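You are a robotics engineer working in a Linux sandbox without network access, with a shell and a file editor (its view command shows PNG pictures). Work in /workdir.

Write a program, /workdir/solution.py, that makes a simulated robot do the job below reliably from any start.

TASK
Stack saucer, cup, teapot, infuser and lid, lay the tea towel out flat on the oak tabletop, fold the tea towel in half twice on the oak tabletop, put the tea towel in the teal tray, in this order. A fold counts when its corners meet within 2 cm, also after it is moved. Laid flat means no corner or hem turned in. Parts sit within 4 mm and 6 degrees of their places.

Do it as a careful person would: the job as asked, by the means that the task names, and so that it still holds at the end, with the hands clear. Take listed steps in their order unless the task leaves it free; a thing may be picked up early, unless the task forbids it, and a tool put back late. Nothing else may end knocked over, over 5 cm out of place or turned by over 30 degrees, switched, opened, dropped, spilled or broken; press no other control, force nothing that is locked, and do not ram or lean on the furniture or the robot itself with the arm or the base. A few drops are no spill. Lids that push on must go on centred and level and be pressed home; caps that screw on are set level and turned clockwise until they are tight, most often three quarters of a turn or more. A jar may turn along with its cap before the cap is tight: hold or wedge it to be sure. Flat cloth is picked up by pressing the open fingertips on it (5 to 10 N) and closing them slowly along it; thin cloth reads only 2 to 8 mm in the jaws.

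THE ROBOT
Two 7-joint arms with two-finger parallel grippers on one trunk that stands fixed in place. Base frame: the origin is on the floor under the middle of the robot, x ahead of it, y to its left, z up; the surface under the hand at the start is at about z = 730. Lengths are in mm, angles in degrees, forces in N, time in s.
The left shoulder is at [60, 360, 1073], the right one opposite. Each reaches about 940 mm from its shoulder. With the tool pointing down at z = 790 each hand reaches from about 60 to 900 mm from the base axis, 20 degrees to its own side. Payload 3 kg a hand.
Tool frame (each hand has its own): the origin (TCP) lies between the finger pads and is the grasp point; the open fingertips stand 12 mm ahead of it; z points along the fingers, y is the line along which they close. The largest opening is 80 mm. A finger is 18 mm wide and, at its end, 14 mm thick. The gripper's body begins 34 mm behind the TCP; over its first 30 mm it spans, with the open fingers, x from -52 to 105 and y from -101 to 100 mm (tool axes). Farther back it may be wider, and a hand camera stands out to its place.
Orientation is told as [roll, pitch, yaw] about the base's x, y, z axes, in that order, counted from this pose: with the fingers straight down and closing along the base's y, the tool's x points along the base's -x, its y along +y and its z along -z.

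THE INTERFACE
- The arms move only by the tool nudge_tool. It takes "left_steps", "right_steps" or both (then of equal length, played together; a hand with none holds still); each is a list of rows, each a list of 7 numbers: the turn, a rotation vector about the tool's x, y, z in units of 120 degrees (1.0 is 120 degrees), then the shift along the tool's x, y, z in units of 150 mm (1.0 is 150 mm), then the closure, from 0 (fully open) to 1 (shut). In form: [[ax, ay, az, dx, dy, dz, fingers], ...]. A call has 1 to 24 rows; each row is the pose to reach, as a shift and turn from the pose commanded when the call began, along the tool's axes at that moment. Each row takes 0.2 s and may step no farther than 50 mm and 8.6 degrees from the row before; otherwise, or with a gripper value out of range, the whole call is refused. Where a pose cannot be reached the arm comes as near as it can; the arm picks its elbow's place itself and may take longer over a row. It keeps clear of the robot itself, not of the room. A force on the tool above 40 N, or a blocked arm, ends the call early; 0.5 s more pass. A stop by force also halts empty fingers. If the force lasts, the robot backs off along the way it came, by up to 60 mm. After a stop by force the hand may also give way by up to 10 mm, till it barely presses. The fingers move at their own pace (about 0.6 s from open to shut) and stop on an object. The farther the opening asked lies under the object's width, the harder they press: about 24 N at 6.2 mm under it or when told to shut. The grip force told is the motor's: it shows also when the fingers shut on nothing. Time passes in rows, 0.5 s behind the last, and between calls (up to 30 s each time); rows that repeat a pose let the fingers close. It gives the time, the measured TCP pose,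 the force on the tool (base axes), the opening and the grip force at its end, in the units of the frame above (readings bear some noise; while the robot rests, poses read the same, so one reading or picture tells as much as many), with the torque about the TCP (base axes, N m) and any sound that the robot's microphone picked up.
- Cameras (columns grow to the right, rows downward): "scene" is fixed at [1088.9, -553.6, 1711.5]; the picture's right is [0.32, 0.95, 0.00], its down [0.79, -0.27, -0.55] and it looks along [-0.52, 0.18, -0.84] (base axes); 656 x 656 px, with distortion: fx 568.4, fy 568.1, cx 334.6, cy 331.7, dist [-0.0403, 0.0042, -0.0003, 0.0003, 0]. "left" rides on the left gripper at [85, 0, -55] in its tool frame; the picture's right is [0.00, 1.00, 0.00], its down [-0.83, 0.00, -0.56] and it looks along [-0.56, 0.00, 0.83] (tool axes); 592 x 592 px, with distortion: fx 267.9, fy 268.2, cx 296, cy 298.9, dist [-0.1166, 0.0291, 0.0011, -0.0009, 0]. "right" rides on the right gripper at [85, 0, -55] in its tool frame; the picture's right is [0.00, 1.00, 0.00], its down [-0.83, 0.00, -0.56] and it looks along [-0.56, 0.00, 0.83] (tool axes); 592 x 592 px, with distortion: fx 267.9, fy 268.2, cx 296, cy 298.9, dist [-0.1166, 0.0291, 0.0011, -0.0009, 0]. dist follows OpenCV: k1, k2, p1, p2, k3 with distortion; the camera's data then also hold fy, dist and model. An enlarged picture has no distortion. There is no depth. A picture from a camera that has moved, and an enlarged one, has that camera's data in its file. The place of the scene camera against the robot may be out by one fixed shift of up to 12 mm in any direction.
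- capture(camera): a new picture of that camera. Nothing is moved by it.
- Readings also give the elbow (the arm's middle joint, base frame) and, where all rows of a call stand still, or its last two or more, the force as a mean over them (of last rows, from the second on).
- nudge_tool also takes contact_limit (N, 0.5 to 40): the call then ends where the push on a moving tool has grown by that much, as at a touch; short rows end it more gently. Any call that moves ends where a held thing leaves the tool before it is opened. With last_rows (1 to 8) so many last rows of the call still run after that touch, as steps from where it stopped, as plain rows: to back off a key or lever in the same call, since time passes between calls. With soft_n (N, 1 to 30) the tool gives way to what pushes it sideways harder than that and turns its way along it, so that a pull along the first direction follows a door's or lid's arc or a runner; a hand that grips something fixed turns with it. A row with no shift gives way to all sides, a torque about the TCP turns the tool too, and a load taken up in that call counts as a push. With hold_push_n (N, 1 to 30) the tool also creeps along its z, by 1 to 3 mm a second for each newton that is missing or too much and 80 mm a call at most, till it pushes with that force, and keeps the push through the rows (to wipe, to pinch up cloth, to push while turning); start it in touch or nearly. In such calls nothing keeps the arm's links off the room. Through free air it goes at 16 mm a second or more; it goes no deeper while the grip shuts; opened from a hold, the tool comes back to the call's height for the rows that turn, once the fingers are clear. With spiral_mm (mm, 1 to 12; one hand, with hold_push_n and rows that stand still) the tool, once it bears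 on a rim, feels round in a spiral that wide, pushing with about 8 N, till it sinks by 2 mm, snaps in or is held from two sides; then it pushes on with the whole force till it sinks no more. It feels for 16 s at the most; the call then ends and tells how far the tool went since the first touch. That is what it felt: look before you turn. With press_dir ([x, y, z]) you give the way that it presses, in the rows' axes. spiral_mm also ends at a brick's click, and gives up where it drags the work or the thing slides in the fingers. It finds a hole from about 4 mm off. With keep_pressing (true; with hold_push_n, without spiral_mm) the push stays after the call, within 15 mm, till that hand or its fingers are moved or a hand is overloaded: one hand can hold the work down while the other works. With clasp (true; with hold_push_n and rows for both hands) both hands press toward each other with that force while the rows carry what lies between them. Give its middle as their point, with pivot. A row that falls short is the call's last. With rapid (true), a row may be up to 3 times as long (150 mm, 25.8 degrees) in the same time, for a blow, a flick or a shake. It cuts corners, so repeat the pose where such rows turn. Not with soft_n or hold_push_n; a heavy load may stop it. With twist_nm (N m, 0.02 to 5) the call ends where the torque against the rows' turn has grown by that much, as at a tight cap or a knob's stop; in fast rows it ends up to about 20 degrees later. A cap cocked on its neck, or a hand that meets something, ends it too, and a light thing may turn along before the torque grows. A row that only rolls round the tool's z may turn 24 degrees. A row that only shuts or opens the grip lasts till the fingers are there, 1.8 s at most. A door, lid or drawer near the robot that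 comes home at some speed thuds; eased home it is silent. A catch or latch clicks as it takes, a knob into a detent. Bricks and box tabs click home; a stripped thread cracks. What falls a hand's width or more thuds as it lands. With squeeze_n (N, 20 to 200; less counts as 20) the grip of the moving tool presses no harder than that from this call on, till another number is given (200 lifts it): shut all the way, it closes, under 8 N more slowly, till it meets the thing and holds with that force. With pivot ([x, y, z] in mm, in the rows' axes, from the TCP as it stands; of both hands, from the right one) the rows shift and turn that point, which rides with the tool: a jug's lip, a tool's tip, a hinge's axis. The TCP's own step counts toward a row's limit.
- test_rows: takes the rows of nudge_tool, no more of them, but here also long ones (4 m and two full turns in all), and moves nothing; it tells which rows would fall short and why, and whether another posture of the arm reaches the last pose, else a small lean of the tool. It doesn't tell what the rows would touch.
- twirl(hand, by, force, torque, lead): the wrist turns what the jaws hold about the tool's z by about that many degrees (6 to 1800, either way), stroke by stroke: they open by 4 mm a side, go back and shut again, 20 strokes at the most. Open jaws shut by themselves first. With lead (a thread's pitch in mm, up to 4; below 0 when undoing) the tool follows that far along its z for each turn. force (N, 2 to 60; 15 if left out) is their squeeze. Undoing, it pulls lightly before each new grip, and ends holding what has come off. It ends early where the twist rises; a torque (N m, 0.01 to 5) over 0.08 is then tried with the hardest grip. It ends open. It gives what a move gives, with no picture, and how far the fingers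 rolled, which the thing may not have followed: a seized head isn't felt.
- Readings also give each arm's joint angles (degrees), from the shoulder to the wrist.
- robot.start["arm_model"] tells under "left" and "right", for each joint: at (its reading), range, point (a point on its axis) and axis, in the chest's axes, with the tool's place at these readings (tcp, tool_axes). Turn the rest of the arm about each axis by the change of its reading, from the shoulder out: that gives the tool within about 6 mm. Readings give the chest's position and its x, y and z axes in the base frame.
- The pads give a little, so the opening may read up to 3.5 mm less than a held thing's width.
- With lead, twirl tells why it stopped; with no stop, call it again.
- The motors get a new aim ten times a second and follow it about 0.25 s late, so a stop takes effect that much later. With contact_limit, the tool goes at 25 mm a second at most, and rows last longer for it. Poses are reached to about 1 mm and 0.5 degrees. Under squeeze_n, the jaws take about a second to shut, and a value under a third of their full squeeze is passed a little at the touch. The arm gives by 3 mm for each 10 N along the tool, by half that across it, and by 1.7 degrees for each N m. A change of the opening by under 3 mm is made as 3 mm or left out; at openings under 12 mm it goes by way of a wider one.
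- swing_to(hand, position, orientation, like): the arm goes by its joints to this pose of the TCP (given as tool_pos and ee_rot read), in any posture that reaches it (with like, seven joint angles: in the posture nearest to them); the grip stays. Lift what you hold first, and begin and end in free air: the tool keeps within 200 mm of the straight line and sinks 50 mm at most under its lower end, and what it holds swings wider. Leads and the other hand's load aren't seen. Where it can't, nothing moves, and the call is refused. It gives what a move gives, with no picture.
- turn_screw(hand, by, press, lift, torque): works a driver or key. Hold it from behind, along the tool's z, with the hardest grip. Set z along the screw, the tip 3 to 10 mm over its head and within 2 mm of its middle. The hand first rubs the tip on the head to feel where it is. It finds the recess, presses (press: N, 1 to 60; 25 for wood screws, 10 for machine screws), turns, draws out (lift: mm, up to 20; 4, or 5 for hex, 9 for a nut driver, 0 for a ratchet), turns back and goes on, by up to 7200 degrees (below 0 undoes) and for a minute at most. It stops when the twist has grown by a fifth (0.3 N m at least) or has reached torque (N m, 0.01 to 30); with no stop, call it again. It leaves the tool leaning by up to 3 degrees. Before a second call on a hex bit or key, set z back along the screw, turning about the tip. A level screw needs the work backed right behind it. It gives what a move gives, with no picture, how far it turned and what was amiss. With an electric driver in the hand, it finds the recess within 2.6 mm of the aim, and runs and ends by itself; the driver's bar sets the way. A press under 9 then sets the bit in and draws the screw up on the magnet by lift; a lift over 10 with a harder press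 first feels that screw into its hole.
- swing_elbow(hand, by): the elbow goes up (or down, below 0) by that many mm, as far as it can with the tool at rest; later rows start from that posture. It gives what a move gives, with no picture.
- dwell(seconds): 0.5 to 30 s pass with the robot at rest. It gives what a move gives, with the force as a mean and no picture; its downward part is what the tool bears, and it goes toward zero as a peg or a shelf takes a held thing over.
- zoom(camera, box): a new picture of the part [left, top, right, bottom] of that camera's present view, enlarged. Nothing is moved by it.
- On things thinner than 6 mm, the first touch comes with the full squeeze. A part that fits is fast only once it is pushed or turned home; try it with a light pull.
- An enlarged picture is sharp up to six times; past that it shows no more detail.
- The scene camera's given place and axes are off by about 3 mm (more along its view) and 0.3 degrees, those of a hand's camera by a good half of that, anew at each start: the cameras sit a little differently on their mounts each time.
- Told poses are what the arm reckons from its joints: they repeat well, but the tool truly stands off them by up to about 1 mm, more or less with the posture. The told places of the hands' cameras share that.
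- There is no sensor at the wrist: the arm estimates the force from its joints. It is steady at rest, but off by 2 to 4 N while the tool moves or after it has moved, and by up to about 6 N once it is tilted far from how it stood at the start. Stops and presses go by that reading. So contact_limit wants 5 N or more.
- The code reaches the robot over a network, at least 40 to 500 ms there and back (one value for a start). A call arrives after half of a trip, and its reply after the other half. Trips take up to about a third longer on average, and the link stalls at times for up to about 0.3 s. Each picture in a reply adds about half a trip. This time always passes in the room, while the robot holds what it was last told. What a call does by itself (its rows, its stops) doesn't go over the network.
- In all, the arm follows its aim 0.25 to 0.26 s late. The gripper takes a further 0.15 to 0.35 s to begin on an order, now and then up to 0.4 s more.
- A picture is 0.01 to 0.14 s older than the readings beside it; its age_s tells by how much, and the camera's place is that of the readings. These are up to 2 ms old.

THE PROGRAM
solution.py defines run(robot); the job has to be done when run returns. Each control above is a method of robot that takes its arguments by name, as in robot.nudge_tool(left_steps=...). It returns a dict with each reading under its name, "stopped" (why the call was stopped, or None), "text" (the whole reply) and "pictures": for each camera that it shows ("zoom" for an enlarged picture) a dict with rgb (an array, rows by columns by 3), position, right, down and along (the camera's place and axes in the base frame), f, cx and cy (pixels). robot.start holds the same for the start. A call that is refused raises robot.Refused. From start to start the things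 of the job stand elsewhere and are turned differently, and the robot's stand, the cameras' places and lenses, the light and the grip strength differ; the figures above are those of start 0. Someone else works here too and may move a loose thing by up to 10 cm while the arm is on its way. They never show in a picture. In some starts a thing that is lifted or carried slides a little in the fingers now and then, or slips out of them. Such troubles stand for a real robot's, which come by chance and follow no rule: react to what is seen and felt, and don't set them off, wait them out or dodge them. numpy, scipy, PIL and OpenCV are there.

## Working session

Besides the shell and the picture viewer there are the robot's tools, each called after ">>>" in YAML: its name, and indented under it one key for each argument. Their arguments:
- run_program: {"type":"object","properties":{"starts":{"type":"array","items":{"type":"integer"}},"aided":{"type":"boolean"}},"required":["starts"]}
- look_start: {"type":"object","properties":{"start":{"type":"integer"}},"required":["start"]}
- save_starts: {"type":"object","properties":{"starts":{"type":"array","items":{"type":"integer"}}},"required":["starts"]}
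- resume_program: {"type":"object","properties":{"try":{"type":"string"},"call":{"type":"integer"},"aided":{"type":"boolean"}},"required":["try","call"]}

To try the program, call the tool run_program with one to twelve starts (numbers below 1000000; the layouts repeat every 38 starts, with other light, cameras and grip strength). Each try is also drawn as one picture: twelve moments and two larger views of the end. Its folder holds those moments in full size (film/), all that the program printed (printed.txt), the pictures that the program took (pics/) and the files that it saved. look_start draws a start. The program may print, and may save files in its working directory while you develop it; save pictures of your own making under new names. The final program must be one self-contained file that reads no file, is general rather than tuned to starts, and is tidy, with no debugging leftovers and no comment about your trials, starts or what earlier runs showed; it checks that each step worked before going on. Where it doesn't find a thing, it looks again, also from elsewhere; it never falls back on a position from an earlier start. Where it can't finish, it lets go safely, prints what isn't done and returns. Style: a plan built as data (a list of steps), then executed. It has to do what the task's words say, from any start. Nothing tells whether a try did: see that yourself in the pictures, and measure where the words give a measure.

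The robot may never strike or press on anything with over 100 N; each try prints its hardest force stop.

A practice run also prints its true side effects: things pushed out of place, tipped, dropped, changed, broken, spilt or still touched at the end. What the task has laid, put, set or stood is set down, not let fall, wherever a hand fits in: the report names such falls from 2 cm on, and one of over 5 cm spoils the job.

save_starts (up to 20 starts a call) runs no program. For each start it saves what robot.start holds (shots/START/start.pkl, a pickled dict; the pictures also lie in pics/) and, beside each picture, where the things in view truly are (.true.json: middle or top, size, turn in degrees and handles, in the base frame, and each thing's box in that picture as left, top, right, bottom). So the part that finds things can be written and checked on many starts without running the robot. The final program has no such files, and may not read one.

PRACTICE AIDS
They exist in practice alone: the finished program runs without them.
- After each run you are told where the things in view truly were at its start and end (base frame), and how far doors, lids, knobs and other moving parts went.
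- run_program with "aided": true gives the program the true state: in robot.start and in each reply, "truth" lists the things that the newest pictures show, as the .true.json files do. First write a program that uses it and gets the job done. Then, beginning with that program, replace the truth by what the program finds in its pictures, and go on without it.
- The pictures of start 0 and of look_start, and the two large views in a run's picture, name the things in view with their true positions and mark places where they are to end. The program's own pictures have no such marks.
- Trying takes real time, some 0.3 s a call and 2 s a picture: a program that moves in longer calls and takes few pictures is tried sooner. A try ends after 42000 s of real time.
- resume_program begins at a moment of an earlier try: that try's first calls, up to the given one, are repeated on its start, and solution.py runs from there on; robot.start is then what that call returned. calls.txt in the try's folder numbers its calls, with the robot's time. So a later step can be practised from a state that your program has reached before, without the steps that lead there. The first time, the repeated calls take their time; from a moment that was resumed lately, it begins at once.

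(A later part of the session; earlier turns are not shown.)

```bash
cd /workdir; cat dev/job.py dev/stack.py
```

```text
# ---------------------------------------------------------------- the workplace

RANKS = np.array([0, 1, 2, 3, 5, 7, 10, 15, 22, 32, 50, 80, 120, 200])
EASY_POSTURE = [-30.0, -42.0, -20.0, 148.0, -14.0, 70.0, 12.0]


class Failed(Exception):
    """A step did not come out as it should."""


class Job:
    """The robot together with what it has found out about the table."""

    def __init__(self, robot):
        self.rig = Rig(robot)
        self.table = self.tray = self.tea_tray = None
        self.placings, self.homes, self.under = {}, {}, {}
        self.towel = self.outline = self.crease = None
        self.cornered, self.rounds, self.respread = set(), 0, 0
        self.failures = []

    def holds(self, hand):
        return self.rig.gap[hand] < 8.0 and self.rig.width(hand) > 0.6

    def free_hands(self):
        return [hand for hand in HANDS if not self.holds(hand)]

    def posts(self, skip=()):
        """What stands on the table, as upright cylinders: x, y, radius, top."""
        posts = [(0.0, 0.0, 0.0, 0.0)]
        for part, placing in self.placings.items():
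            if part not in skip:
                posts.append((*placing.foot[:2], part.radius, placing.foot[2] + part.height))
                posts += [(*(placing.foot + bearing(placing.handle) * r)[:2], 8.0, placing.foot[2] + h + 6.0)
                          for r, h in part.limbs]
        for frame, half, height in ((self.tray, TRAY_HALF, TRAY_RIM), (self.tea_tray, TEA_TRAY_HALF, TEA_TRAY_RIM)):
            if frame:
                rim = frame.grid(*half, half[0] / 8)
                posts += [(*p[:2], 6.0, TABLE_Z + height) for p in (*rim[0], *rim[-1], *rim[:, 0], *rim[:, -1])]
        return np.array(posts)

    def clearance(self, p, axes, gap, posts):
        """How far the hand stays from the posts, from the table and from whatever lies beyond its far edge."""
        points = hand_points(p, axes, gap)
        beside = norm(points[:, None, :2] - posts[:, :2]) - posts[:, 2]
        room = min(np.maximum(beside, points[:, None, 2] - posts[:, 3]).min(),
                   points[-len(HAND_BODY):, 2].min() - TABLE_Z)
        return min(room, TABLE_HALF[0] - self.table.local(points)[:, 0].max()) if self.table else room

    def pose_cost(self, hand, p, axes, gap, posts):
        """The arm's strain in a pose plus a cost for coming near anything, the other arm included if it is busy."""
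        cost = strain(hand, p, axes)
        if cost < IMPOSSIBLE:
            room = self.clearance(p, axes, gap, posts)
            cost += 10.0 * lacking(room, 25.0) + (room < 4.0) * IMPOSSIBLE
            arm = posed_balls(other(hand), *self.rig.aim[other(hand)])
            balls = posed_balls(hand, p, axes)
            cost += crowding(balls, arm if self.holds(other(hand)) else arm[-1:]) + column_cost(balls)
        return cost

    def turn_cost(self, hand, p, axes):
        """A small cost for the turn of the wrist that the way to a pose takes."""
        here, now = self.rig.aim[hand]
        return abs(wrist_roll(hand, p, yaw_of(axes)) - wrist_roll(hand, here, yaw_of(now))) / 30.0

    def way(self, hand, p, axes, gap):
        """The poses of the lowest way to a pose that passes over everything."""
        here, now = self.rig.aim[hand]
        posts = self.posts()
        for floor in np.arange(TABLE_Z + 60.0, TABLE_Z + 330.0, 40.0):
            start, goal = ((at_height(q, max(q[2], floor)), r) for q, r in ((here, now), (p, axes)))
            poses = self.rig.route(hand, start, goal, gap, 8)
            if all(self.clearance(q, r, OPEN, posts) > 25.0 for q, r, _ in poses):
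                break
        return [start, *self.rig.route(hand, start, goal, gap), (p, axes)]

    def legs_to(self, goals):
        """The legs that take empty hands to poses, given as {hand: (position, axes, gap)}."""
        ways = {hand: self.way(hand, *goal) for hand, goal in goals.items()}
        return [dict(zip(ways, poses), rows=0) for poses in zip(*ways.values())] + [{hand: () for hand in goals}]

    def go(self, goals):
        if not self.rig.play(self.legs_to(goals)):
            raise Failed("the way of the " + " and the ".join(goals) + " hand was barred")

    def go_to_best(self, options):
        """Takes a hand to the cheapest option (cost, hand, position, axes) that a dry run finds a way to."""
        options = sorted((option for option in options if option[0] < IMPOSSIBLE), key=lambda option: option[0])
        for rank in RANKS[RANKS < len(options)]:
            _, hand, p, axes = options[rank]
            self.park(other(hand))
            if self.rig.can(self.legs_to({hand: (p, axes, OPEN)})):
                self.go({hand: (p, axes, OPEN)})
                return hand
        raise Failed("no hand gets to where it could look from")

    def park(self, *hands):
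        """Takes those of these hands that are free out of the way, and brings an elbow back that has drifted."""
        goals = {}
        for hand in hands:
            angle = 50.0 if hand == "left" else -50.0
            p = at_height(SHOULDER[hand] + bearing(angle) * 350.0, 1090.0)
            if not self.holds(hand) and norm(self.rig.aim[hand][0] - p) > 20.0:
                goals[hand] = (p, tool_axes(angle), OPEN)
        for _ in range(3):
            if not goals or self.rig.can(self.legs_to(goals)):
                break
            for hand in goals:
                self.back_away(hand)
        if goals:
            self.rig.play(self.legs_to(goals))
        for hand, (p, axes, _) in goals.items():
            if norm(self.rig.aim[hand][0] - p) > 200.0:
                raise Failed("the way of the %s hand was barred" % hand)
            if norm(self.rig.aim[hand][0] - p) > 5.0 or abs(self.rig.reading[hand + "_joint angles"][2]) > 55.0:
                self.rig.swing(hand, p, axes, EASY_POSTURE)

    def back_away(self, hand):
        """Moves a hand a little, the way that takes its arm farthest from the other one."""
        rig, posts, options = self.rig, self.posts(), []
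        (p, axes), arm = rig.aim[hand], posed_balls(other(hand), *self.rig.aim[other(hand)])
        room = min(self.clearance(p, axes, rig.gap[hand], posts) - 1.0, 20.0)
        for angle, up in product(np.arange(0.0, 360.0, 30.0), (0.0, 60.0, 140.0)):
            q = p + bearing(angle) * 130.0 + UP * up
            pose = (q, leant_for_reach(hand, q, yaw_of(axes)))
            if all(self.clearance(*row[hand], posts) > room for row in rig.samples([{hand: pose}], 30.0, 15.0)):
                options.append((strain(hand, *pose) - arm_gap(posed_balls(hand, *pose), arm), pose))
        options.sort(key=lambda option: option[0])
        for rank in RANKS[RANKS < len(options)]:
            if rig.can([{hand: options[rank][1]}]):
                rig.move(hand, options[rank][1])
                return

    def look(self, target, distance):
        """A picture of a point from above, by the hand that gets there best."""
        posts, options = self.posts(), []
        for hand, yaw, lean in product(self.free_hands(), np.arange(0.0, 360.0, 20.0), (-17.0, -8.0, 0.0, 10.0, 20.0, 30.0)):
            axes = tool_axes(yaw, lean)
            p = target - axes @ (unit((-0.3, 0.0, 1.0)) * distance + CAMERA_AT)
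            cost = self.pose_cost(hand, p, axes, OPEN, posts) + self.turn_cost(hand, p, axes) + (lean + 17.0) / 2
            options.append((cost + norm(p - self.rig.aim[hand][0]) / 60.0, hand, p, axes))
        return self.capture(self.go_to_best(options))

    def hover(self, target, distance, hands=HANDS, last=None):
        """Takes a hand over a point, so that its wrist can turn half round there, to about the yaw last."""
        posts, options = self.posts(), []
        for hand, yaw, lean in product(hands, np.arange(0.0, 360.0, 15.0), (0.0, -12.0, 12.0, -24.0, 24.0)):
            pair = [tool_axes(yaw + half_turn, lean, azimuth(hand, target)) for half_turn in (180.0, 0.0)]
            p = target - pair[0][:, 2] * distance
            cost = sum(self.pose_cost(hand, p, axes, OPEN, posts) for axes in pair) + abs(lean)
            cost += self.turn_cost(hand, p, pair[0]) + (0.0 if last is None else abs(wrap(yaw - last)) / 10.0)
            options.append((cost + norm(p - self.rig.aim[hand][0]) / 60.0, hand, p, pair[0]))
        return self.go_to_best(options)

    def turn_half_round(self, hand):
        """Two looks half a turn apart cancel how the camera sits on its mount."""
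        p, axes = self.rig.aim[hand]
        roll = np.copysign(90.0, wrist_roll(hand, p, yaw_of(axes)))
        self.rig.move(hand, (p, axes @ turn(UP, roll)), (p, axes @ turn(UP, 2 * roll)), (), swing=20.0)

    def capture(self, camera):
        """A picture in white light; a camera's first one of the tabletop tells its colour cast."""
        view = self.rig.capture(camera)
        if self.table and camera not in self.rig.cast:
            cast = colour_cast(view, self.table)
            if cast is not None:
                self.rig.cast[camera] = cast
                view.tones -= cast
        return view


def see_tray(job):
    """Finds the teal tray again, since it may have been moved."""
    views = []
    for place in (job.tray.centre, job.table.at(-60.0, -220.0), job.table.at(60.0, -240.0)):
        views.append(job.look(place, 400.0))
        tray = find_tray(views, job.table, tealness, TRAY_HALF, TRAY_RIM)
        if tray:
            note('tray seen', tray, job.tray)
            job.tray = tray
            return
    raise Failed("the teal tray was not found")


def survey(job):
    """Finds the table, the trays and the tea things."""
    rig = job.rig
    views = [rig.view(camera, picture) for camera, picture in rig.robot.start["pictures"].items()]
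    job.table = job.table or find_table(views)
    if job.table is None:
        job.park(*HANDS)
        views += [rig.capture("scene")] + [job.look(np.array([520.0, y, TABLE_Z]), 420.0) for y in (-250.0, 250.0)]
        job.table = find_table(views)
    if job.table is None:
        raise Failed("the table was not found")
    views = [job.look(job.table.at(-60.0, v), 400.0) for v in (-220.0, 240.0)]
    job.table = find_table(views + [rig.view("scene", rig.robot.start["pictures"]["scene"])]) or job.table
    for u, v in ((40.0, 280.0), (-60.0, 0.0), (-150.0, 300.0), (60.0, -240.0)):
        views.append(job.look(job.table.at(u, v), 370.0))
        job.tray = find_tray(views, job.table, tealness, TRAY_HALF, TRAY_RIM)
        job.tea_tray = find_tray(views, job.table, brownness, TEA_TRAY_HALF, TEA_TRAY_RIM)
        job.placings = search_parts(views, PARTS, job.table)
        if job.tray and job.tea_tray and len(job.placings) == len(PARTS):
            break
    else:
        raise Failed("a tray or one of the tea things was not found")
    for part in (CUP, TEAPOT):
        job.placings[part].handle = handle_heading(views, part, job.placings[part])
    job.towel = job.table.at(-60.0, 0.0)


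# ---------------------------------------------------------------- stacking

HOVER = 95.0


def sight_part(job, hand, part, guess, likeness):
    """The part's placing from where the hand is, or None if nothing so much like it is near the guess."""
    view = job.rig.zoom(hand, guess.at(part.height * 0.7), part.radius + 28.0)
    placing, match = fit_part(view, part, guess, 10.0)
    marks = mark_match([view], [surfaces(view)], part, placing.foot, placing.axis, on_ground=False)
    note('sight', part, placing, match, marks)
    if match < 0.33 or marks < likeness or placing.tilt() > 25.0:
        return None
    if part.limbs:
        placing.handle += wrap(handle_heading([view], part, placing) - placing.handle,
                               180.0 if part is TEAPOT else 360.0)
    return placing


def measure(job, hand, part, last=None):
    """The mean of two looks at a part from opposite sides, or None if it isn't near where it was."""
    guess = job.placings[part]
    job.hover(guess.at(part.height), HOVER, [hand], last)
    if hand not in job.rig.cast:
        job.capture(hand)
    first = sight_part(job, hand, part, guess, 0.58)
    if first is None:
        return None
    job.turn_half_round(hand)
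    guess = Placing(first.at(part.height) - guess.axis * part.height, guess.axis, first.handle)
    second = sight_part(job, hand, part, guess, 0.25)
    if second is None or norm((first.at(part.height) - second.at(part.height))[:2]) > 12.0:
        return None
    placing = Placing((first.foot + second.foot) / 2, unit(first.axis + second.axis), (first.handle + second.handle) / 2)
    note('measure', part, placing)
    return placing


def find_again(job, part):
    """Searches round a part's last place, then over the whole table."""
    places = [job.placings[part].foot] + [job.table.at(u, v) for u, v in ((-60, 260), (-60, 0), (100, 200), (-60, -260))]
    taken = [(neighbour, placing.foot) for neighbour, placing in job.placings.items() if neighbour is not part]
    views = []
    for place in places:
        views.append(job.look(at_height(place, TABLE_Z), 330.0))
        found = search_parts(views, [part], job.table, taken)
        if found:
            job.placings[part] = found[part]
            if part.limbs:
                found[part].handle = handle_heading(views, part, found[part])
            return
    raise Failed("the %s was not found" % part.name)


def floor_under(job, p):
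    """The height of the tabletop or of the tea tray's floor at a point."""
    on_tray = np.all(np.abs(job.tea_tray.local(p)[:2]) < TEA_TRAY_HALF)
    return TABLE_Z + TRAY_FLOOR * on_tray


def inspect(job, hand, part, last=None):
    """Measures a part from close by, following it if it has been moved. Heights are taken from what it stands on."""
    for _ in range(3):
        placing = measure(job, hand, part, last)
        if placing:
            middle, base = placing.at(part.height * 0.8), job.under.get(part)
            floor = job.placings[base].foot[2] + base.seat if base else floor_under(job, middle)
            if placing.tilt() < 2.5:
                placing.foot, placing.axis = middle - UP * part.height * 0.8, UP
            if abs(placing.foot[2] - floor) < 8.0:
                placing.foot[2] = floor + 0.6 * part.radius * norm(placing.axis[:2])
            job.placings[part] = placing
            return placing
        find_again(job, part)
    raise Failed("the %s could not be measured" % part.name)


def grasp_pose(part, placing, yaw, side, lean):
    """The tool's pose on a part; side tells on which side of the tool the part's axis lies."""
    radius, height, inward = part.grip
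    across = bearing(yaw + 90.0) * side
    axes = turn(np.cross(across, UP), inward) @ tool_axes(yaw, lean)
    return placing.foot + tipped(placing.axis) @ (UP * height - across * radius), tipped(placing.axis) @ axes


def seat_of(job, base):
    """The placing that the next part has when it sits on the base."""
    placing = job.placings[base]
    return Placing(placing.at(base.height * 0.8) + UP * (base.seat - base.height * 0.8), UP, placing.handle)


def plan_transfer(job, part, seat, spins, hands=HANDS):
    """Chooses hand, grasp and one of the turns for taking a part to a placing."""
    source = job.placings[part]
    posts, end_posts = job.posts(skip=[part]), job.posts(skip=PARTS[:PARTS.index(part) + 1])
    grasps = [(yaw, 1.0) for yaw in np.arange(0.0, 360.0, 15.0)]
    if part is CUP:
        grasps = [(source.handle + way - 90.0 * side, side) for way in (0.0, 90.0, -90.0) for side in (1.0, -1.0)]
    options = []
    for hand, (yaw, side), lean in product(hands, grasps, (0.0, 10.0, -10.0, 20.0, -20.0, -30.0)):
        p, axes = grasp_pose(part, source, yaw, side, lean)
        cost = job.pose_cost(hand, p, axes, part.jaws[0], posts) + strain(hand, at_height(p, seat.foot[2] + 90.0), axes)
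        cost += abs(lean) * (3.0 if part is TEAPOT else 1.0) + job.turn_cost(hand, p, axes)
        cost += norm(job.rig.aim[hand][0] - p) / 50.0
        for spin in spins if cost < IMPOSSIBLE else ():
            q, final = grasp_pose(part, seat, yaw + spin, side, lean)
            roll = abs(wrist_roll(hand, q, yaw + spin) - wrist_roll(hand, p, yaw))
            total = cost + job.pose_cost(hand, q, final, part.jaws[0], end_posts) + roll / 20.0
            options.append((total + strain(hand, q + UP * 70.0, final), hand, yaw, side, lean, spin))
    if not options or min(options)[0] >= IMPOSSIBLE:
        raise Failed("no hand can take the %s to its place" % part.name)
    note('plan', part, min(options))
    return min(options)[1:]


def holds(rig, hand, part):
    return abs(rig.width(hand) - part.jaws[1]) < 3.5


def let_go(job, hand, gap, rise=70.0):
    rig = job.rig
    p, axes = rig.aim[hand]
    rig.move(hand, (None, None, gap))
    rig.move(hand, (p + UP * 30.0,), (p + UP * rise,), step=30.0)


def pick(job, hand, part, p, axes):
    """Closes the hand on a part at a pose. Gives how far the tool stands from that pose, in its own axes."""
    rig, gap, wanted = job.rig, part.jaws[0], p
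    job.park(other(hand))
    above = p + job.placings[part].axis * 20.0
    job.go({hand: (above + UP * 30.0, axes, gap)})
    clear = rig.move(hand, (above,), (), step=15.0, contact_limit=8.0)
    if clear and part is TEAPOT:
        rig.move(hand, (p - UP * 7.0,), step=8.0, contact_limit=5.0)
        wanted = p = at_height(p, rig.pose(hand)[0][2] + 2.0)
    if clear and rig.move(hand, (p,), step=8.0, contact_limit=8.0):
        rig.move(hand, (None, None, 0.0))
    if not holds(rig, hand, part):
        let_go(job, hand, gap)
        raise Failed("the %s was not gripped" % part.name)
    return axes.T @ (rig.pose(hand)[0] - wanted) * [1.0, 0.0, 1.0]


def carry(job, hand, part, p, axes):
    """Takes the held part to a pose of the tool, no higher than needed."""
    rig = job.rig
    here, now = rig.aim[hand]
    posts = job.posts(skip=[part])
    track = np.linspace(here, p, 12)[:, None, :2]
    near = np.linalg.norm(track - posts[:, :2], axis=-1).min(0) < posts[:, 2] + part.grip[0] + 90.0
    z = max(p[2], here[2] + 25.0, posts[near, 3].max(initial=0.0) + part.grip[1] + 15.0)
    across = rig.route(hand, (at_height(here, z), now), (at_height(p, z), axes))
    rig.move(hand, (here + UP * 12.0,), (at_height(here, z),), *across, (p,), (), step=28.0, swing=6.0)
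    if not holds(rig, hand, part):
        job.under.pop(part, None)
        job.placings[part] = Placing(at_height(rig.pose(hand)[0], TABLE_Z), UP)
        let_go(job, hand, part.jaws[0])
        find_again(job, part)
        raise Failed("the %s slipped out of the fingers" % part.name)


def lower(job, hand, p, axes, beyond):
    """Lowers the held part until it bears on something. Gives the height left to the pose, or None without a touch."""
    rig = job.rig
    rig.move(hand, (at_height(p, rig.aim[hand][0][2]), axes), ())
    if rig.move(hand, (p - UP * beyond,), step=5.0, contact_limit=6.0):
        return None
    return rig.pose(hand)[0][2] - p[2]


def put_down(job, hand, part, spot, p, axes):
    """Stands the held part on a free spot, for which the tool has this pose."""
    carry(job, hand, part, p + UP * 25.0, axes)
    lower(job, hand, p, axes, 10.0)
    job.under.pop(part, None)
    job.placings[part] = spot
    let_go(job, hand, part.jaws[0])


def take_off(job, part):
    """Takes a part off the stack and back to where it came from."""
    spot = job.homes[part]
    spins = [wrap(spot.handle - job.placings[part].handle)] if part.limbs else (-45.0, 0.0, 45.0)
    hand, yaw, side, lean, spin = plan_transfer(job, part, spot, spins)
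    pick(job, hand, part, *grasp_pose(part, job.placings[part], yaw, side, lean))
    put_down(job, hand, part, spot, *grasp_pose(part, spot, yaw + spin, side, lean))


def plan_stacking(job, part, base, hands=HANDS):
    """Chooses hand, grasp and turn for putting a part on its base. Handles end up along the table's depth."""
    handle, spins = job.placings[part].handle, np.arange(-90.0, 91.0, 45.0)
    if part.limbs:
        spins = [wrap(job.table.angle + way - handle) for way in (0.0, 180.0)]
    if part is TEAPOT:
        spins = [wrap(job.placings[base].handle - handle)]
    return plan_transfer(job, part, seat_of(job, base), spins, hands)


def sits(placing, part, seat, sank_home):
    """Whether a part is on its seat. One that sank home and stands level may have taken its base along a little."""
    off = placing.at(part.height * 0.8) - seat.at(part.height * 0.8)
    note('seated', part, off, placing.tilt())
    shifted_together = sank_home and placing.tilt() < 2.5 and norm(off[:2]) < 14.0
    return placing.tilt() < 3.2 and abs(off[2]) < 6.0 and (norm(off[:2]) < 3.0 or shifted_together)


def stack(job, part, base):
    """Puts a part on its base and checks how it sits."""
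    if part in job.under:
        take_off(job, part)
    hand = plan_stacking(job, part, base)[0]
    inspect(job, hand, base)
    source = inspect(job, hand, part, plan_stacking(job, part, base, [hand])[1])
    hand, yaw, side, lean, spin = plan_stacking(job, part, base, [hand])
    grasp = grasp_pose(part, source, yaw, side, lean)
    offset = pick(job, hand, part, *grasp)
    seat = seat_of(job, base)
    p, axes = grasp_pose(part, seat, yaw + spin, side, lean)
    p = p + axes @ offset
    carry(job, hand, part, p + UP * (base.height - base.seat + 12.0), axes)
    left = lower(job, hand, p, axes, 4.0)
    note('down', part, left, job.capture(hand))
    if left is None or left > 7.0:
        put_down(job, hand, part, source, *grasp)
        raise Failed("the %s did not go into the %s" % (part.name, base.name))
    job.homes[part], job.under[part] = source, base
    job.placings[part] = Placing(seat.foot.copy(), UP, source.handle + spin)
    let_go(job, hand, part.jaws[0])
    if not any(sits(inspect(job, hand, part), part, seat, left < 2.2) for _ in range(2)):
        raise Failed("the %s does not sit on the %s" % (part.name, base.name))
```

```bash
cd /workdir; cat dev/cloth.py
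```

```text
# ---------------------------------------------------------------- seeing the towel

TOWEL = np.array([392.0, 270.0])


def yellowness(view):
    red, yellow, _ = np.moveaxis(view.tones, -1, 0)
    return (ramp(yellow - red, 0.28, 0.62) * ramp(red, -0.2, -0.05)).astype(np.float32)


def outer_contour(mask):
    """The columns and rows round a mask's largest patch."""
    return max(cv2.findContours(mask.astype(np.uint8), cv2.RETR_EXTERNAL, cv2.CHAIN_APPROX_NONE)[0], key=len)[:, 0]


@dataclass
class Tip:
    """A pointed place of the outline, with ways to pinch it: a cost, the middle and the tool's yaw."""
    point: np.ndarray
    angle: float
    pinches: list


class Outline:
    """The towel as it shows from above: its area, its middle, and points 2 mm apart round its rim."""
    CELL = 1.5

    def __init__(self, views, table):
        points = table.grid(TABLE_HALF[0] + 45.0, TABLE_HALF[1], self.CELL, 2.0)[:-int(45.0 / self.CELL)]
        cover, count = pooled(views, [yellowness(view) for view in views], points)
        labels, number = ndimage.label(ndimage.binary_opening(ndimage.gaussian_filter(cover, 0.7) > 0.5))
        sizes = np.bincount(labels.ravel(), minlength=2)[1:] * self.CELL ** 2
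        if sizes.max() < 1500.0:
            raise Failed("the towel was not seen")
        mask = ndimage.binary_fill_holes(labels == np.argmax(sizes) + 1)
        self.area, self.middle = mask.sum() * self.CELL ** 2, points[mask].mean(0)
        columns, rows = outer_contour(mask).T
        rim = ndimage.gaussian_filter1d(points[rows, columns], 1.0, axis=0, mode="wrap")
        length = np.cumsum(norm(rim - np.roll(rim, 1, 0)))
        chosen = np.searchsorted(length, np.arange(0.0, length[-1], 2.0))
        self.rim, self.sure = rim[chosen], ndimage.binary_erosion(count > 0, iterations=3, border_value=1)[rows, columns][chosen]
        if np.cross(self.rim, np.roll(self.rim, -1, 0))[:, 2].sum() < 0:
            self.rim, self.sure = self.rim[::-1], self.sure[::-1]
        self.rim += np.cross(unit(np.roll(self.rim, -2, 0) - np.roll(self.rim, 2, 0)), UP) * self.CELL / 2

    def tips(self):
        rim, count = self.rim, len(self.rim)
        ahead, behind = np.roll(rim, -18, 0) - rim, np.roll(rim, 18, 0) - rim
        angle = (heading(behind) - heading(ahead)) % 360.0
        sharpest = (angle == ndimage.minimum_filter1d(angle, 31, mode="wrap")) & (angle < 140.0)
        tips = []
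        for i in np.flatnonzero(sharpest & ndimage.minimum_filter1d(self.sure, 31, mode="wrap")):
            pinches = []
            for way in (1, -1):
                near, middle, far, across = (rim[(i + way * k) % count] for k in (4, 15, 27, -15))
                inward = np.cross(UP, unit(far - near)) * way
                point = middle + inward * min(12.0, norm(across - middle) / 2)
                pinches += [(abs(skew) / 4.0, point, heading(inward) + skew) for skew in (0.0, -20.0, 20.0)]
            inward = unit(unit(ahead[i]) + unit(behind[i]))
            pinches += [(12.0, rim[i] + inward * 34.0, heading(inward) + 90.0), (18.0, rim[i] + inward * 34.0, heading(inward))]
            tips.append(Tip(rim[i], angle[i], pinches))
        return tips

    def box(self, angle):
        """The frame and the size of the rectangle that the rim follows, with u nearest to this heading."""
        centre, _, turned = cv2.minAreaRect(self.rim[:, :2].astype(np.float32))
        frame = Frame((*centre, 0.0), angle + wrap(turned - angle, 90.0))
        for _ in range(3):
            local = frame.local(self.rim)[:, :2]
            half, sides, slopes = np.abs(local).max(0), np.zeros((2, 2)), []
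            for axis, sign in product((0, 1), (-1, 1)):
                on = (local[:, axis] * sign > half[axis] / 2) & (np.abs(local[:, 1 - axis]) < 0.7 * half[1 - axis])
                along, out = local[on, 1 - axis], local[on, axis]
                if on.sum() < 10:
                    return frame, 2 * half
                sides[axis, (sign + 1) // 2] = np.median(out)
                slopes.append((np.polyfit(along, out, 1)[0] * (1 if axis else -1), half[1 - axis] ** 2))
            slope = np.average(np.array(slopes)[:, 0], weights=np.array(slopes)[:, 1])
            frame = Frame(frame.at(*sides.mean(1)), frame.angle + np.degrees(np.arctan(slope)))
        return frame, sides[:, 1] - sides[:, 0]

    def edges_across(self, frame, u, band=25.0):
        """Where the rim lies on both sides of a frame's u axis, near this place along it."""
        local = frame.local(self.rim)
        near = local[np.abs(local[:, 0] - u) < band, 1]
        if not (np.any(near < 0) and np.any(near > 0)):
            raise Failed("the towel has lost its shape")
        return np.array([np.median(near[near < 0]), np.median(near[near > 0])])

    def dents(self, frame, size):
        """How far the rim stays from each corner of a rectangle, and its deepest dent anywhere."""
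        corners = frame.at(size[0] / 2 * np.array([-1, -1, 1, 1]), size[1] / 2 * np.array([-1, 1, -1, 1]), 2.0)
        return norm(self.rim - corners[:, None]).min(1), -frame.outside(size / 2, self.rim).min()


def see_towel(job, closely=False):
    """The outline of the towel on the table. Closely takes two looks from right above it."""
    views = []
    for place in (job.towel, job.table.at(-120.0, -150.0), job.table.at(-120.0, 120.0), job.table.at(100.0, 0.0)):
        if closely and not views:
            hand = job.hover(place, 360.0)
            views.append(job.capture(hand))
            job.turn_half_round(hand)
            views.append(job.capture(hand))
        else:
            views.append(job.look(place, 430.0))
        try:
            outline = Outline(views, job.table)
        except Failed:
            continue
        job.towel = outline.middle
        note('towel', outline)
        if outline.sure.mean() > 0.97 or len(views) > 3:
            return outline
    raise Failed("the towel was not found")


def lower_tips(view, guess):
    """Rays to the lowest places of the hanging towel's outline in a picture, with the outline's angle at each.

    Cloth seen edge-on is pale, so the outline takes in whatever is faintly yellow and joins the plainly yellow part.
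    """
    across = np.cross(unit(at_height(guess - view.origin, 0.0)), UP)
    points = guess + np.arange(-200.0, 200.0)[:, None] * across + np.arange(-150.0, 310.0)[:, None, None] * UP
    tones, seen = view.sample(view.tones, points)
    red, yellow, _ = np.moveaxis(tones, -1, 0)
    labels = ndimage.label(seen & (yellow - red > 0.45) & (red > -0.1))[0]
    plain = np.isin(labels, np.flatnonzero(np.bincount(labels.ravel())[1:] > 300) + 1)
    if not plain.any():
        raise Failed("the hanging towel was not seen")
    tint, away = yellow - 0.7 * np.abs(red), ndimage.distance_transform_edt(~plain)
    faint = seen & (away < 55.0) & (tint > np.median(tint[(away > 25.0) & (away < 90.0)]) + 0.1)
    tips = []
    for mask in (plain, faint | plain):
        labels = ndimage.label(mask, np.ones((3, 3)))[0]
        rim = outer_contour(labels == np.argmax(np.bincount(labels[plain])))
        before, after = (unit(np.roll(rim, way * 14, 0) - rim) for way in (1, -1))
        angle = np.degrees(np.arccos(np.clip(np.sum(before * after, -1), -1.0, 1.0)))
        height = rim[:, 1] + angle / 8.0
        lowest = (height == ndimage.minimum_filter1d(height, 41, mode="wrap")) & (height < height.min() + 70.0)
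        tips += [(unit(points[rim[i, 1], rim[i, 0]] - view.origin), angle[i])
                 for i in sorted(np.flatnonzero(lowest), key=height.take)[:3]]
    return tips


def lowest_point(views, guess):
    """The lowest place of the hanging towel on which the views agree, and whether it is plainly a corner."""
    sightings, options = [[(view.origin, *tip) for tip in lower_tips(view, guess)] for view in views], []
    for some in [sightings, *combinations(sightings, 2)]:
        for origins, rays, angles in (zip(*tips) for tips in product(*some)):
            off_ray = [np.eye(3) - np.outer(ray, ray) for ray in rays]
            point = np.linalg.solve(sum(off_ray), sum(x @ origin for x, origin in zip(off_ray, origins)))
            apart = max(norm(x @ (point - origin)) for x, origin in zip(off_ray, origins))
            doubt = 8.0 * apart if some is sightings else 24.0 * apart + 60.0
            cost = point[2] + doubt + max(angles) / 4.0 + IMPOSSIBLE * (norm(point - guess) > 330.0)
            options.append((cost, point, doubt < 100.0 and max(angles) < 130.0))
    return min(options, key=lambda option: option[0])[1:]


# ---------------------------------------------------------------- handling cloth

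@dataclass
class Grip:
    """How to pinch: the fingers' gap when set down and when the pleat stands, their rise then, and their last gap.

    A fold is held lightly, since a hard squeeze makes the layers slide on each other.
    """
    gap: float
    narrow: float
    rise: float
    shut: float


PINCH_FORCE = 9.0
NIP = Grip(42.0, 14.0, 3.0, 0.0)
WIDE_NIP = Grip(56.0, 16.0, 3.0, 0.0)
ONE_LAYER = Grip(50.0, 18.0, 3.5, 3.3)
TWO_LAYERS = Grip(54.0, 20.0, 2.0, 5.4)
SCOOP = Grip(60.0, 22.0, 3.0, 0.0)


def clear_of_trays(job, points):
    return np.minimum(job.tray.outside(TRAY_HALF, points), job.tea_tray.outside(TEA_TRAY_HALF, points))


def clear_of_china(job, points, radius=0.0):
    """How far points, or level discs round them, are from the tea things with their handles."""
    room = np.inf
    for part, placing in job.placings.items():
        reach = max([part.radius] + [r for r, _ in part.limbs]) / 2 + part.radius / 2
        beside = norm((points - placing.foot)[..., :2]) - reach - radius
        room = np.minimum(room, np.maximum(beside, points[..., 2] - placing.foot[2] - part.height))
    return room


def arm_room(job, hand, p, axes):
    """How far a whole arm stays above the trays and off the tea things."""
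    undersides = posed_balls(hand, p, axes) - UP * BALLS[:, None]
    return min(clear_of_china(job, undersides, BALLS).min(), undersides[:, 2].min() - TABLE_Z - TRAY_RIM)


def asides(stage):
    """How two hands that are close lean their tools toward each other, which keeps the arms apart.

    Hands that stand back to back, with their cameras outward, need little of that.
    """
    if len(stage) == 1:
        return dict.fromkeys(stage, 0.0)
    line = at_height(stage["right"][0] - stage["left"][0], 0.0)
    inward = {"left": unit(line), "right": -unit(line)}
    backs = sum(ramp(np.sum(bearing(stage[hand][1]) * inward[hand], -1), 0.8, 0.95) for hand in HANDS)
    lean = 0.36 * ramp(304.0 - 62.0 * backs - norm(line), 0.0, 55.0)
    return {hand: inward[hand] * lean[..., None] for hand in HANDS}


def poses_of(stage):
    return {hand: (stage[hand][0], leant_for_reach(hand, *stage[hand], aside)) for hand, aside in asides(stage).items()}


def headroom(job, p, pointing, yaw):
    """How far the lower corners of the gripper's body stay above the table and off the trays."""
    camera, across = tool_sides(pointing, yaw)
    corners = np.array([p - 34.0 * pointing + x * camera + y * across for x, y, z in HAND_BODY if z == -34.0])
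    heights = corners[..., 2] - TABLE_Z
    return np.min([np.maximum(frame.outside(half, corners), heights - top) for frame, half, top in (
        (job.table, TABLE_HALF, 0.0), (job.tray, TRAY_HALF, TRAY_RIM + 6.0), (job.tea_tray, TEA_TRAY_HALF, TEA_TRAY_RIM + 6.0))], (0, 1))


def stage_cost(job, stage, upright=30.0):
    """The cost of hands at places, given as {hand: (positions, yaws)} for any number of candidates at once."""
    cost, arms = 0.0, []
    for hand, aside in asides(stage).items():
        p, yaw = stage[hand]
        pointing, reached = pointing_for_reach(hand, p, aside)
        arms.append(arm_balls(hand, p, pointing, yaw))
        cost = cost + upright * (1.0 - np.sum(pointing * unit(aside - UP), -1)) + ~reached * IMPOSSIBLE
        cost = cost + lacking(160.0 - np.abs(wrist_roll(hand, p, yaw)), 25.0, 4.0) + column_cost(arms[-1])
        room = clear_of_china(job, arms[-1][..., :6, :] - UP * 35.0, 45.0).min(-1)
        cost = cost + lacking(room, 35.0, 4.0) + lacking(room, 20.0, 1.0)
        cost = cost + lacking(headroom(job, p, pointing, yaw), 11.0, 0.3)
        cost = cost + lacking(np.maximum(clear_of_trays(job, p), p[..., 2] - TABLE_Z - 15.0), 55.0, 1.5)
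        cost = cost + lacking(p[..., 0], 230.0) + lacking(-job.table.local(p)[..., 0], 125.0 - TABLE_HALF[0], 2.0)
    return cost + crowding(*arms, *(SHOULDER[other(hand)][None] for hand in stage if len(stage) == 1))


def candidate(index, shape, stage):
    """One candidate's stage out of a stage of many."""
    return {hand: (np.broadcast_to(p, (*shape, 3))[index], np.broadcast_to(yaw, shape)[index])
            for hand, (p, yaw) in stage.items()}


def legs_through(job, stages):
    """Legs through stages, with the tools leant for reach. Two hands turn round each other without parting."""
    now = {hand: (p, yaw_of(axes)) for hand, (p, axes) in job.rig.aim.items()}
    legs = []
    for stage in stages:
        rolls = {hand: [wrist_roll(hand, *now[hand]), wrist_roll(hand, *stage[hand])] for hand in stage}
        parts = max(max(abs(rolls[hand][1] - rolls[hand][0]) / 60.0, norm(p - now[hand][0]) / 170.0)
                    for hand, (p, _) in stage.items())
        for share in np.linspace(0.0, 1.0, int(parts) + 2)[1:]:
            places = {hand: now[hand][0] + (p - now[hand][0]) * share for hand, (p, _) in stage.items()}
            if len(stage) == 2:
                spans = [at_height(x["left"][0] - x["right"][0], 0.0) for x in (now, stage)]
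                angle = heading(spans[0]) + wrap(heading(spans[1]) - heading(spans[0])) * share
                half = bearing(angle) * np.interp(share, (0, 1), norm(spans)) / 2
                middle = (places["left"] + places["right"]) / 2
                places = {hand: at_height(middle + half * side, places[hand][2]) for hand, side in zip(HANDS, (1, -1))}
            legs.append(poses_of({hand: (p, np.interp(share, (0, 1), rolls[hand]) - wrist_roll(hand, p, 0.0))
                                  for hand, p in places.items()}))
        now.update(stage)
    return legs


def choose(job, what, costs, legs_of):
    """The index of the cheapest candidate whose legs clear everything and pass a dry run."""
    order, posts = np.argsort(costs, axis=None), job.posts()
    for flat in order[RANKS[RANKS < len(order)]]:
        index = np.unravel_index(flat, costs.shape)
        if costs[index] < IMPOSSIBLE:
            legs = legs_of(index)
            rows = job.rig.samples(legs, 60.0, 30.0)[1:]
            room = min(job.clearance(p, axes, 20.0, posts) for row in rows for p, axes, _ in row.values())
            note('choose', what[:22], costs[index], room, [(hand[0], job.table.local(p).astype(int), int(wrap(yaw_of(y) - job.table.angle))) for hand, (p, y) in legs[-1].items()] if room > 8 else '')
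            if room > 8.0 and job.rig.can(legs):
                return index
    raise Failed("no way was found to " + what)


def convey(job, stages, step=40.0):
    """Takes the cloth through stages and checks that the hands still have it."""
    arrived = job.rig.play(legs_through(job, stages), step=step)
    note('convey', 'towel')
    if not all(job.holds(hand) for stage in stages for hand in stage):
        raise Failed("the towel slipped out of the fingers")
    if not arrived:
        raise Failed("the hands did not get through with the towel")


def raised(job, hands, h):
    """The stage in which the hands have risen, if need be, to a height above the table."""
    aims = {hand: job.rig.aim[hand] for hand in hands}
    return {hand: (at_height(p, max(p[2], TABLE_Z + h)), yaw_of(axes)) for hand, (p, axes) in aims.items()}


def press_poses(job, hand, ways, gap):
    """Costs and poses for setting both fingertips on the cloth, from ways to do so: a cost, the middle and the yaw."""
    posts, options = job.posts(), []
    for (extra, point, yaw), half_turn, lean in product(ways, (0.0, 180.0), (0.0, 10.0, -10.0, 20.0, -20.0, 30.0, -30.0)):
        axes = tool_axes(yaw + half_turn, lean)
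        p = at_height(point, TABLE_Z + 2.0 - TIP * axes[2, 2] + 9.0 * abs(axes[2, 0]))
        cost = extra + job.pose_cost(hand, p, axes, gap, posts) + abs(lean)
        if cost < IMPOSSIBLE:
            options.append((cost + job.turn_cost(hand, p, axes) / 4, {hand: (p, axes)}))
    return options


def press_pairs(job, ways, gap):
    """The same for both hands at once, from each hand's ways."""
    options = [press_poses(job, hand, ways[hand], gap) for hand in HANDS]
    if not all(options):
        return []
    left, right = (np.array([posed_balls(hand, *poses[hand]) for _, poses in some]) for hand, some in zip(HANDS, options))
    crowds = crowding(left[:, None], right) / 2
    return [(a[0] + b[0] + crowd, {**a[1], **b[1]})
            for (a, b), crowd in zip(product(*options), crowds.ravel()) if crowd < IMPOSSIBLE / 2]


def reachable(job, options, gap):
    """The poses of the cheapest option (cost, {hand: pose}) that a dry run finds a way to."""
    options = sorted((option for option in options if option[0] < IMPOSSIBLE), key=lambda option: option[0])
    for rank in RANKS[RANKS < len(options)]:
        poses = options[rank][1]
        job.park(*(hand for hand in HANDS if hand not in poses or rank > 2))
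        above = {hand: (p + UP * 60.0, axes, gap) for hand, (p, axes) in poses.items()}
        if job.rig.can(job.legs_to(above) + [poses]):
            note('reach', rank, options[rank][0], [(hand[0], job.table.local(p)[:2], yaw_of(axes) - job.table.angle, np.degrees(np.arccos(-axes[2, 2] * 0.999999))) for hand, (p, axes) in poses.items()])
            return poses
    raise Failed("the hands do not get to the towel")


def press(job, poses, gap, force, narrow=None):
    """Presses the open fingertips on the cloth at poses ({hand: (position, axes)}) and may slowly narrow their gap."""
    rig, job.outline = job.rig, None
    job.go({hand: (p + UP * 60.0, axes, gap) for hand, (p, axes) in poses.items()})
    rig.play([{hand: (p + UP * h,) for hand, (p, _) in poses.items()} for h in (12.0, 4.0)], step=26.0)
    downs = {hand: -axes[2] for hand, (_, axes) in poses.items()}
    alike = np.ptp(list(downs.values()), axis=0).max() < 0.2
    for hands in [list(poses)] if alike else [[hand] for hand in poses]:
        legs = [dict(dict.fromkeys(hands, ()), rows=6)]
        if narrow:
            legs.append(dict(dict.fromkeys(hands, (None, None, narrow)), rows=int((gap - narrow) / 4.0)))
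        rig.play(legs, hold_push_n=force, press_dir=[float(x) for x in unit(sum(downs[hand] for hand in hands))])


def pinch(job, poses, grip):
    """Gathers a pleat at poses, takes the pressure off and closes on it. Tells whether every hand has it."""
    rig = job.rig
    job.cornered -= set(poses)
    press(job, poses, grip.gap, PINCH_FORCE, grip.narrow)
    rig.play([dict({hand: (rig.aim[hand][0] + UP * (grip.rise + 0.45 * PINCH_FORCE),) for hand in poses}, rows=2)])
    rig.settle(*poses)
    rig.play([dict(dict.fromkeys(poses, (None, None, grip.shut)), rows=3), dict.fromkeys(poses, ())])
    note('pinch', [(rig.width(hand), rig.reading[hand + '_finger_force']) for hand in poses], 'towel')
    return all(job.holds(hand) for hand in poses)


def release(job, hands, gap=50.0, onward=()):
    """Opens the hands and lifts them away, after going onward through any stages, which tips the pleat over."""
    rig = job.rig
    if not hands:
        return
    job.cornered -= set(hands)
    rig.play([dict.fromkeys(hands, (None, None, gap))])
    legs = legs_through(job, onward) or [{hand: (rig.aim[hand][0] + UP * 8.0,) for hand in hands}]
    rig.play(legs + [{hand: (pose[0] + UP * 80.0,) for hand, pose in legs[-1].items()}], step=30.0)


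def stretch(job, longest):
    """Parts the hands slowly until the cloth between them is taut. Gives how far apart they then are."""
    rig = job.rig
    span = rig.aim["left"][0] - rig.aim["right"][0]
    outward = unit(span) * max(longest - norm(span), 6.0) / 2
    stage = {hand: (rig.aim[hand][0] + outward * side, yaw_of(rig.aim[hand][1])) for hand, side in zip(HANDS, (1, -1))}
    rig.play([poses_of(stage)], step=10.0, contact_limit=6.0)
    note('stretch', norm(rig.pose("left")[0] - rig.pose("right")[0]), 'towel')
    return norm(rig.pose("left")[0] - rig.pose("right")[0])
```

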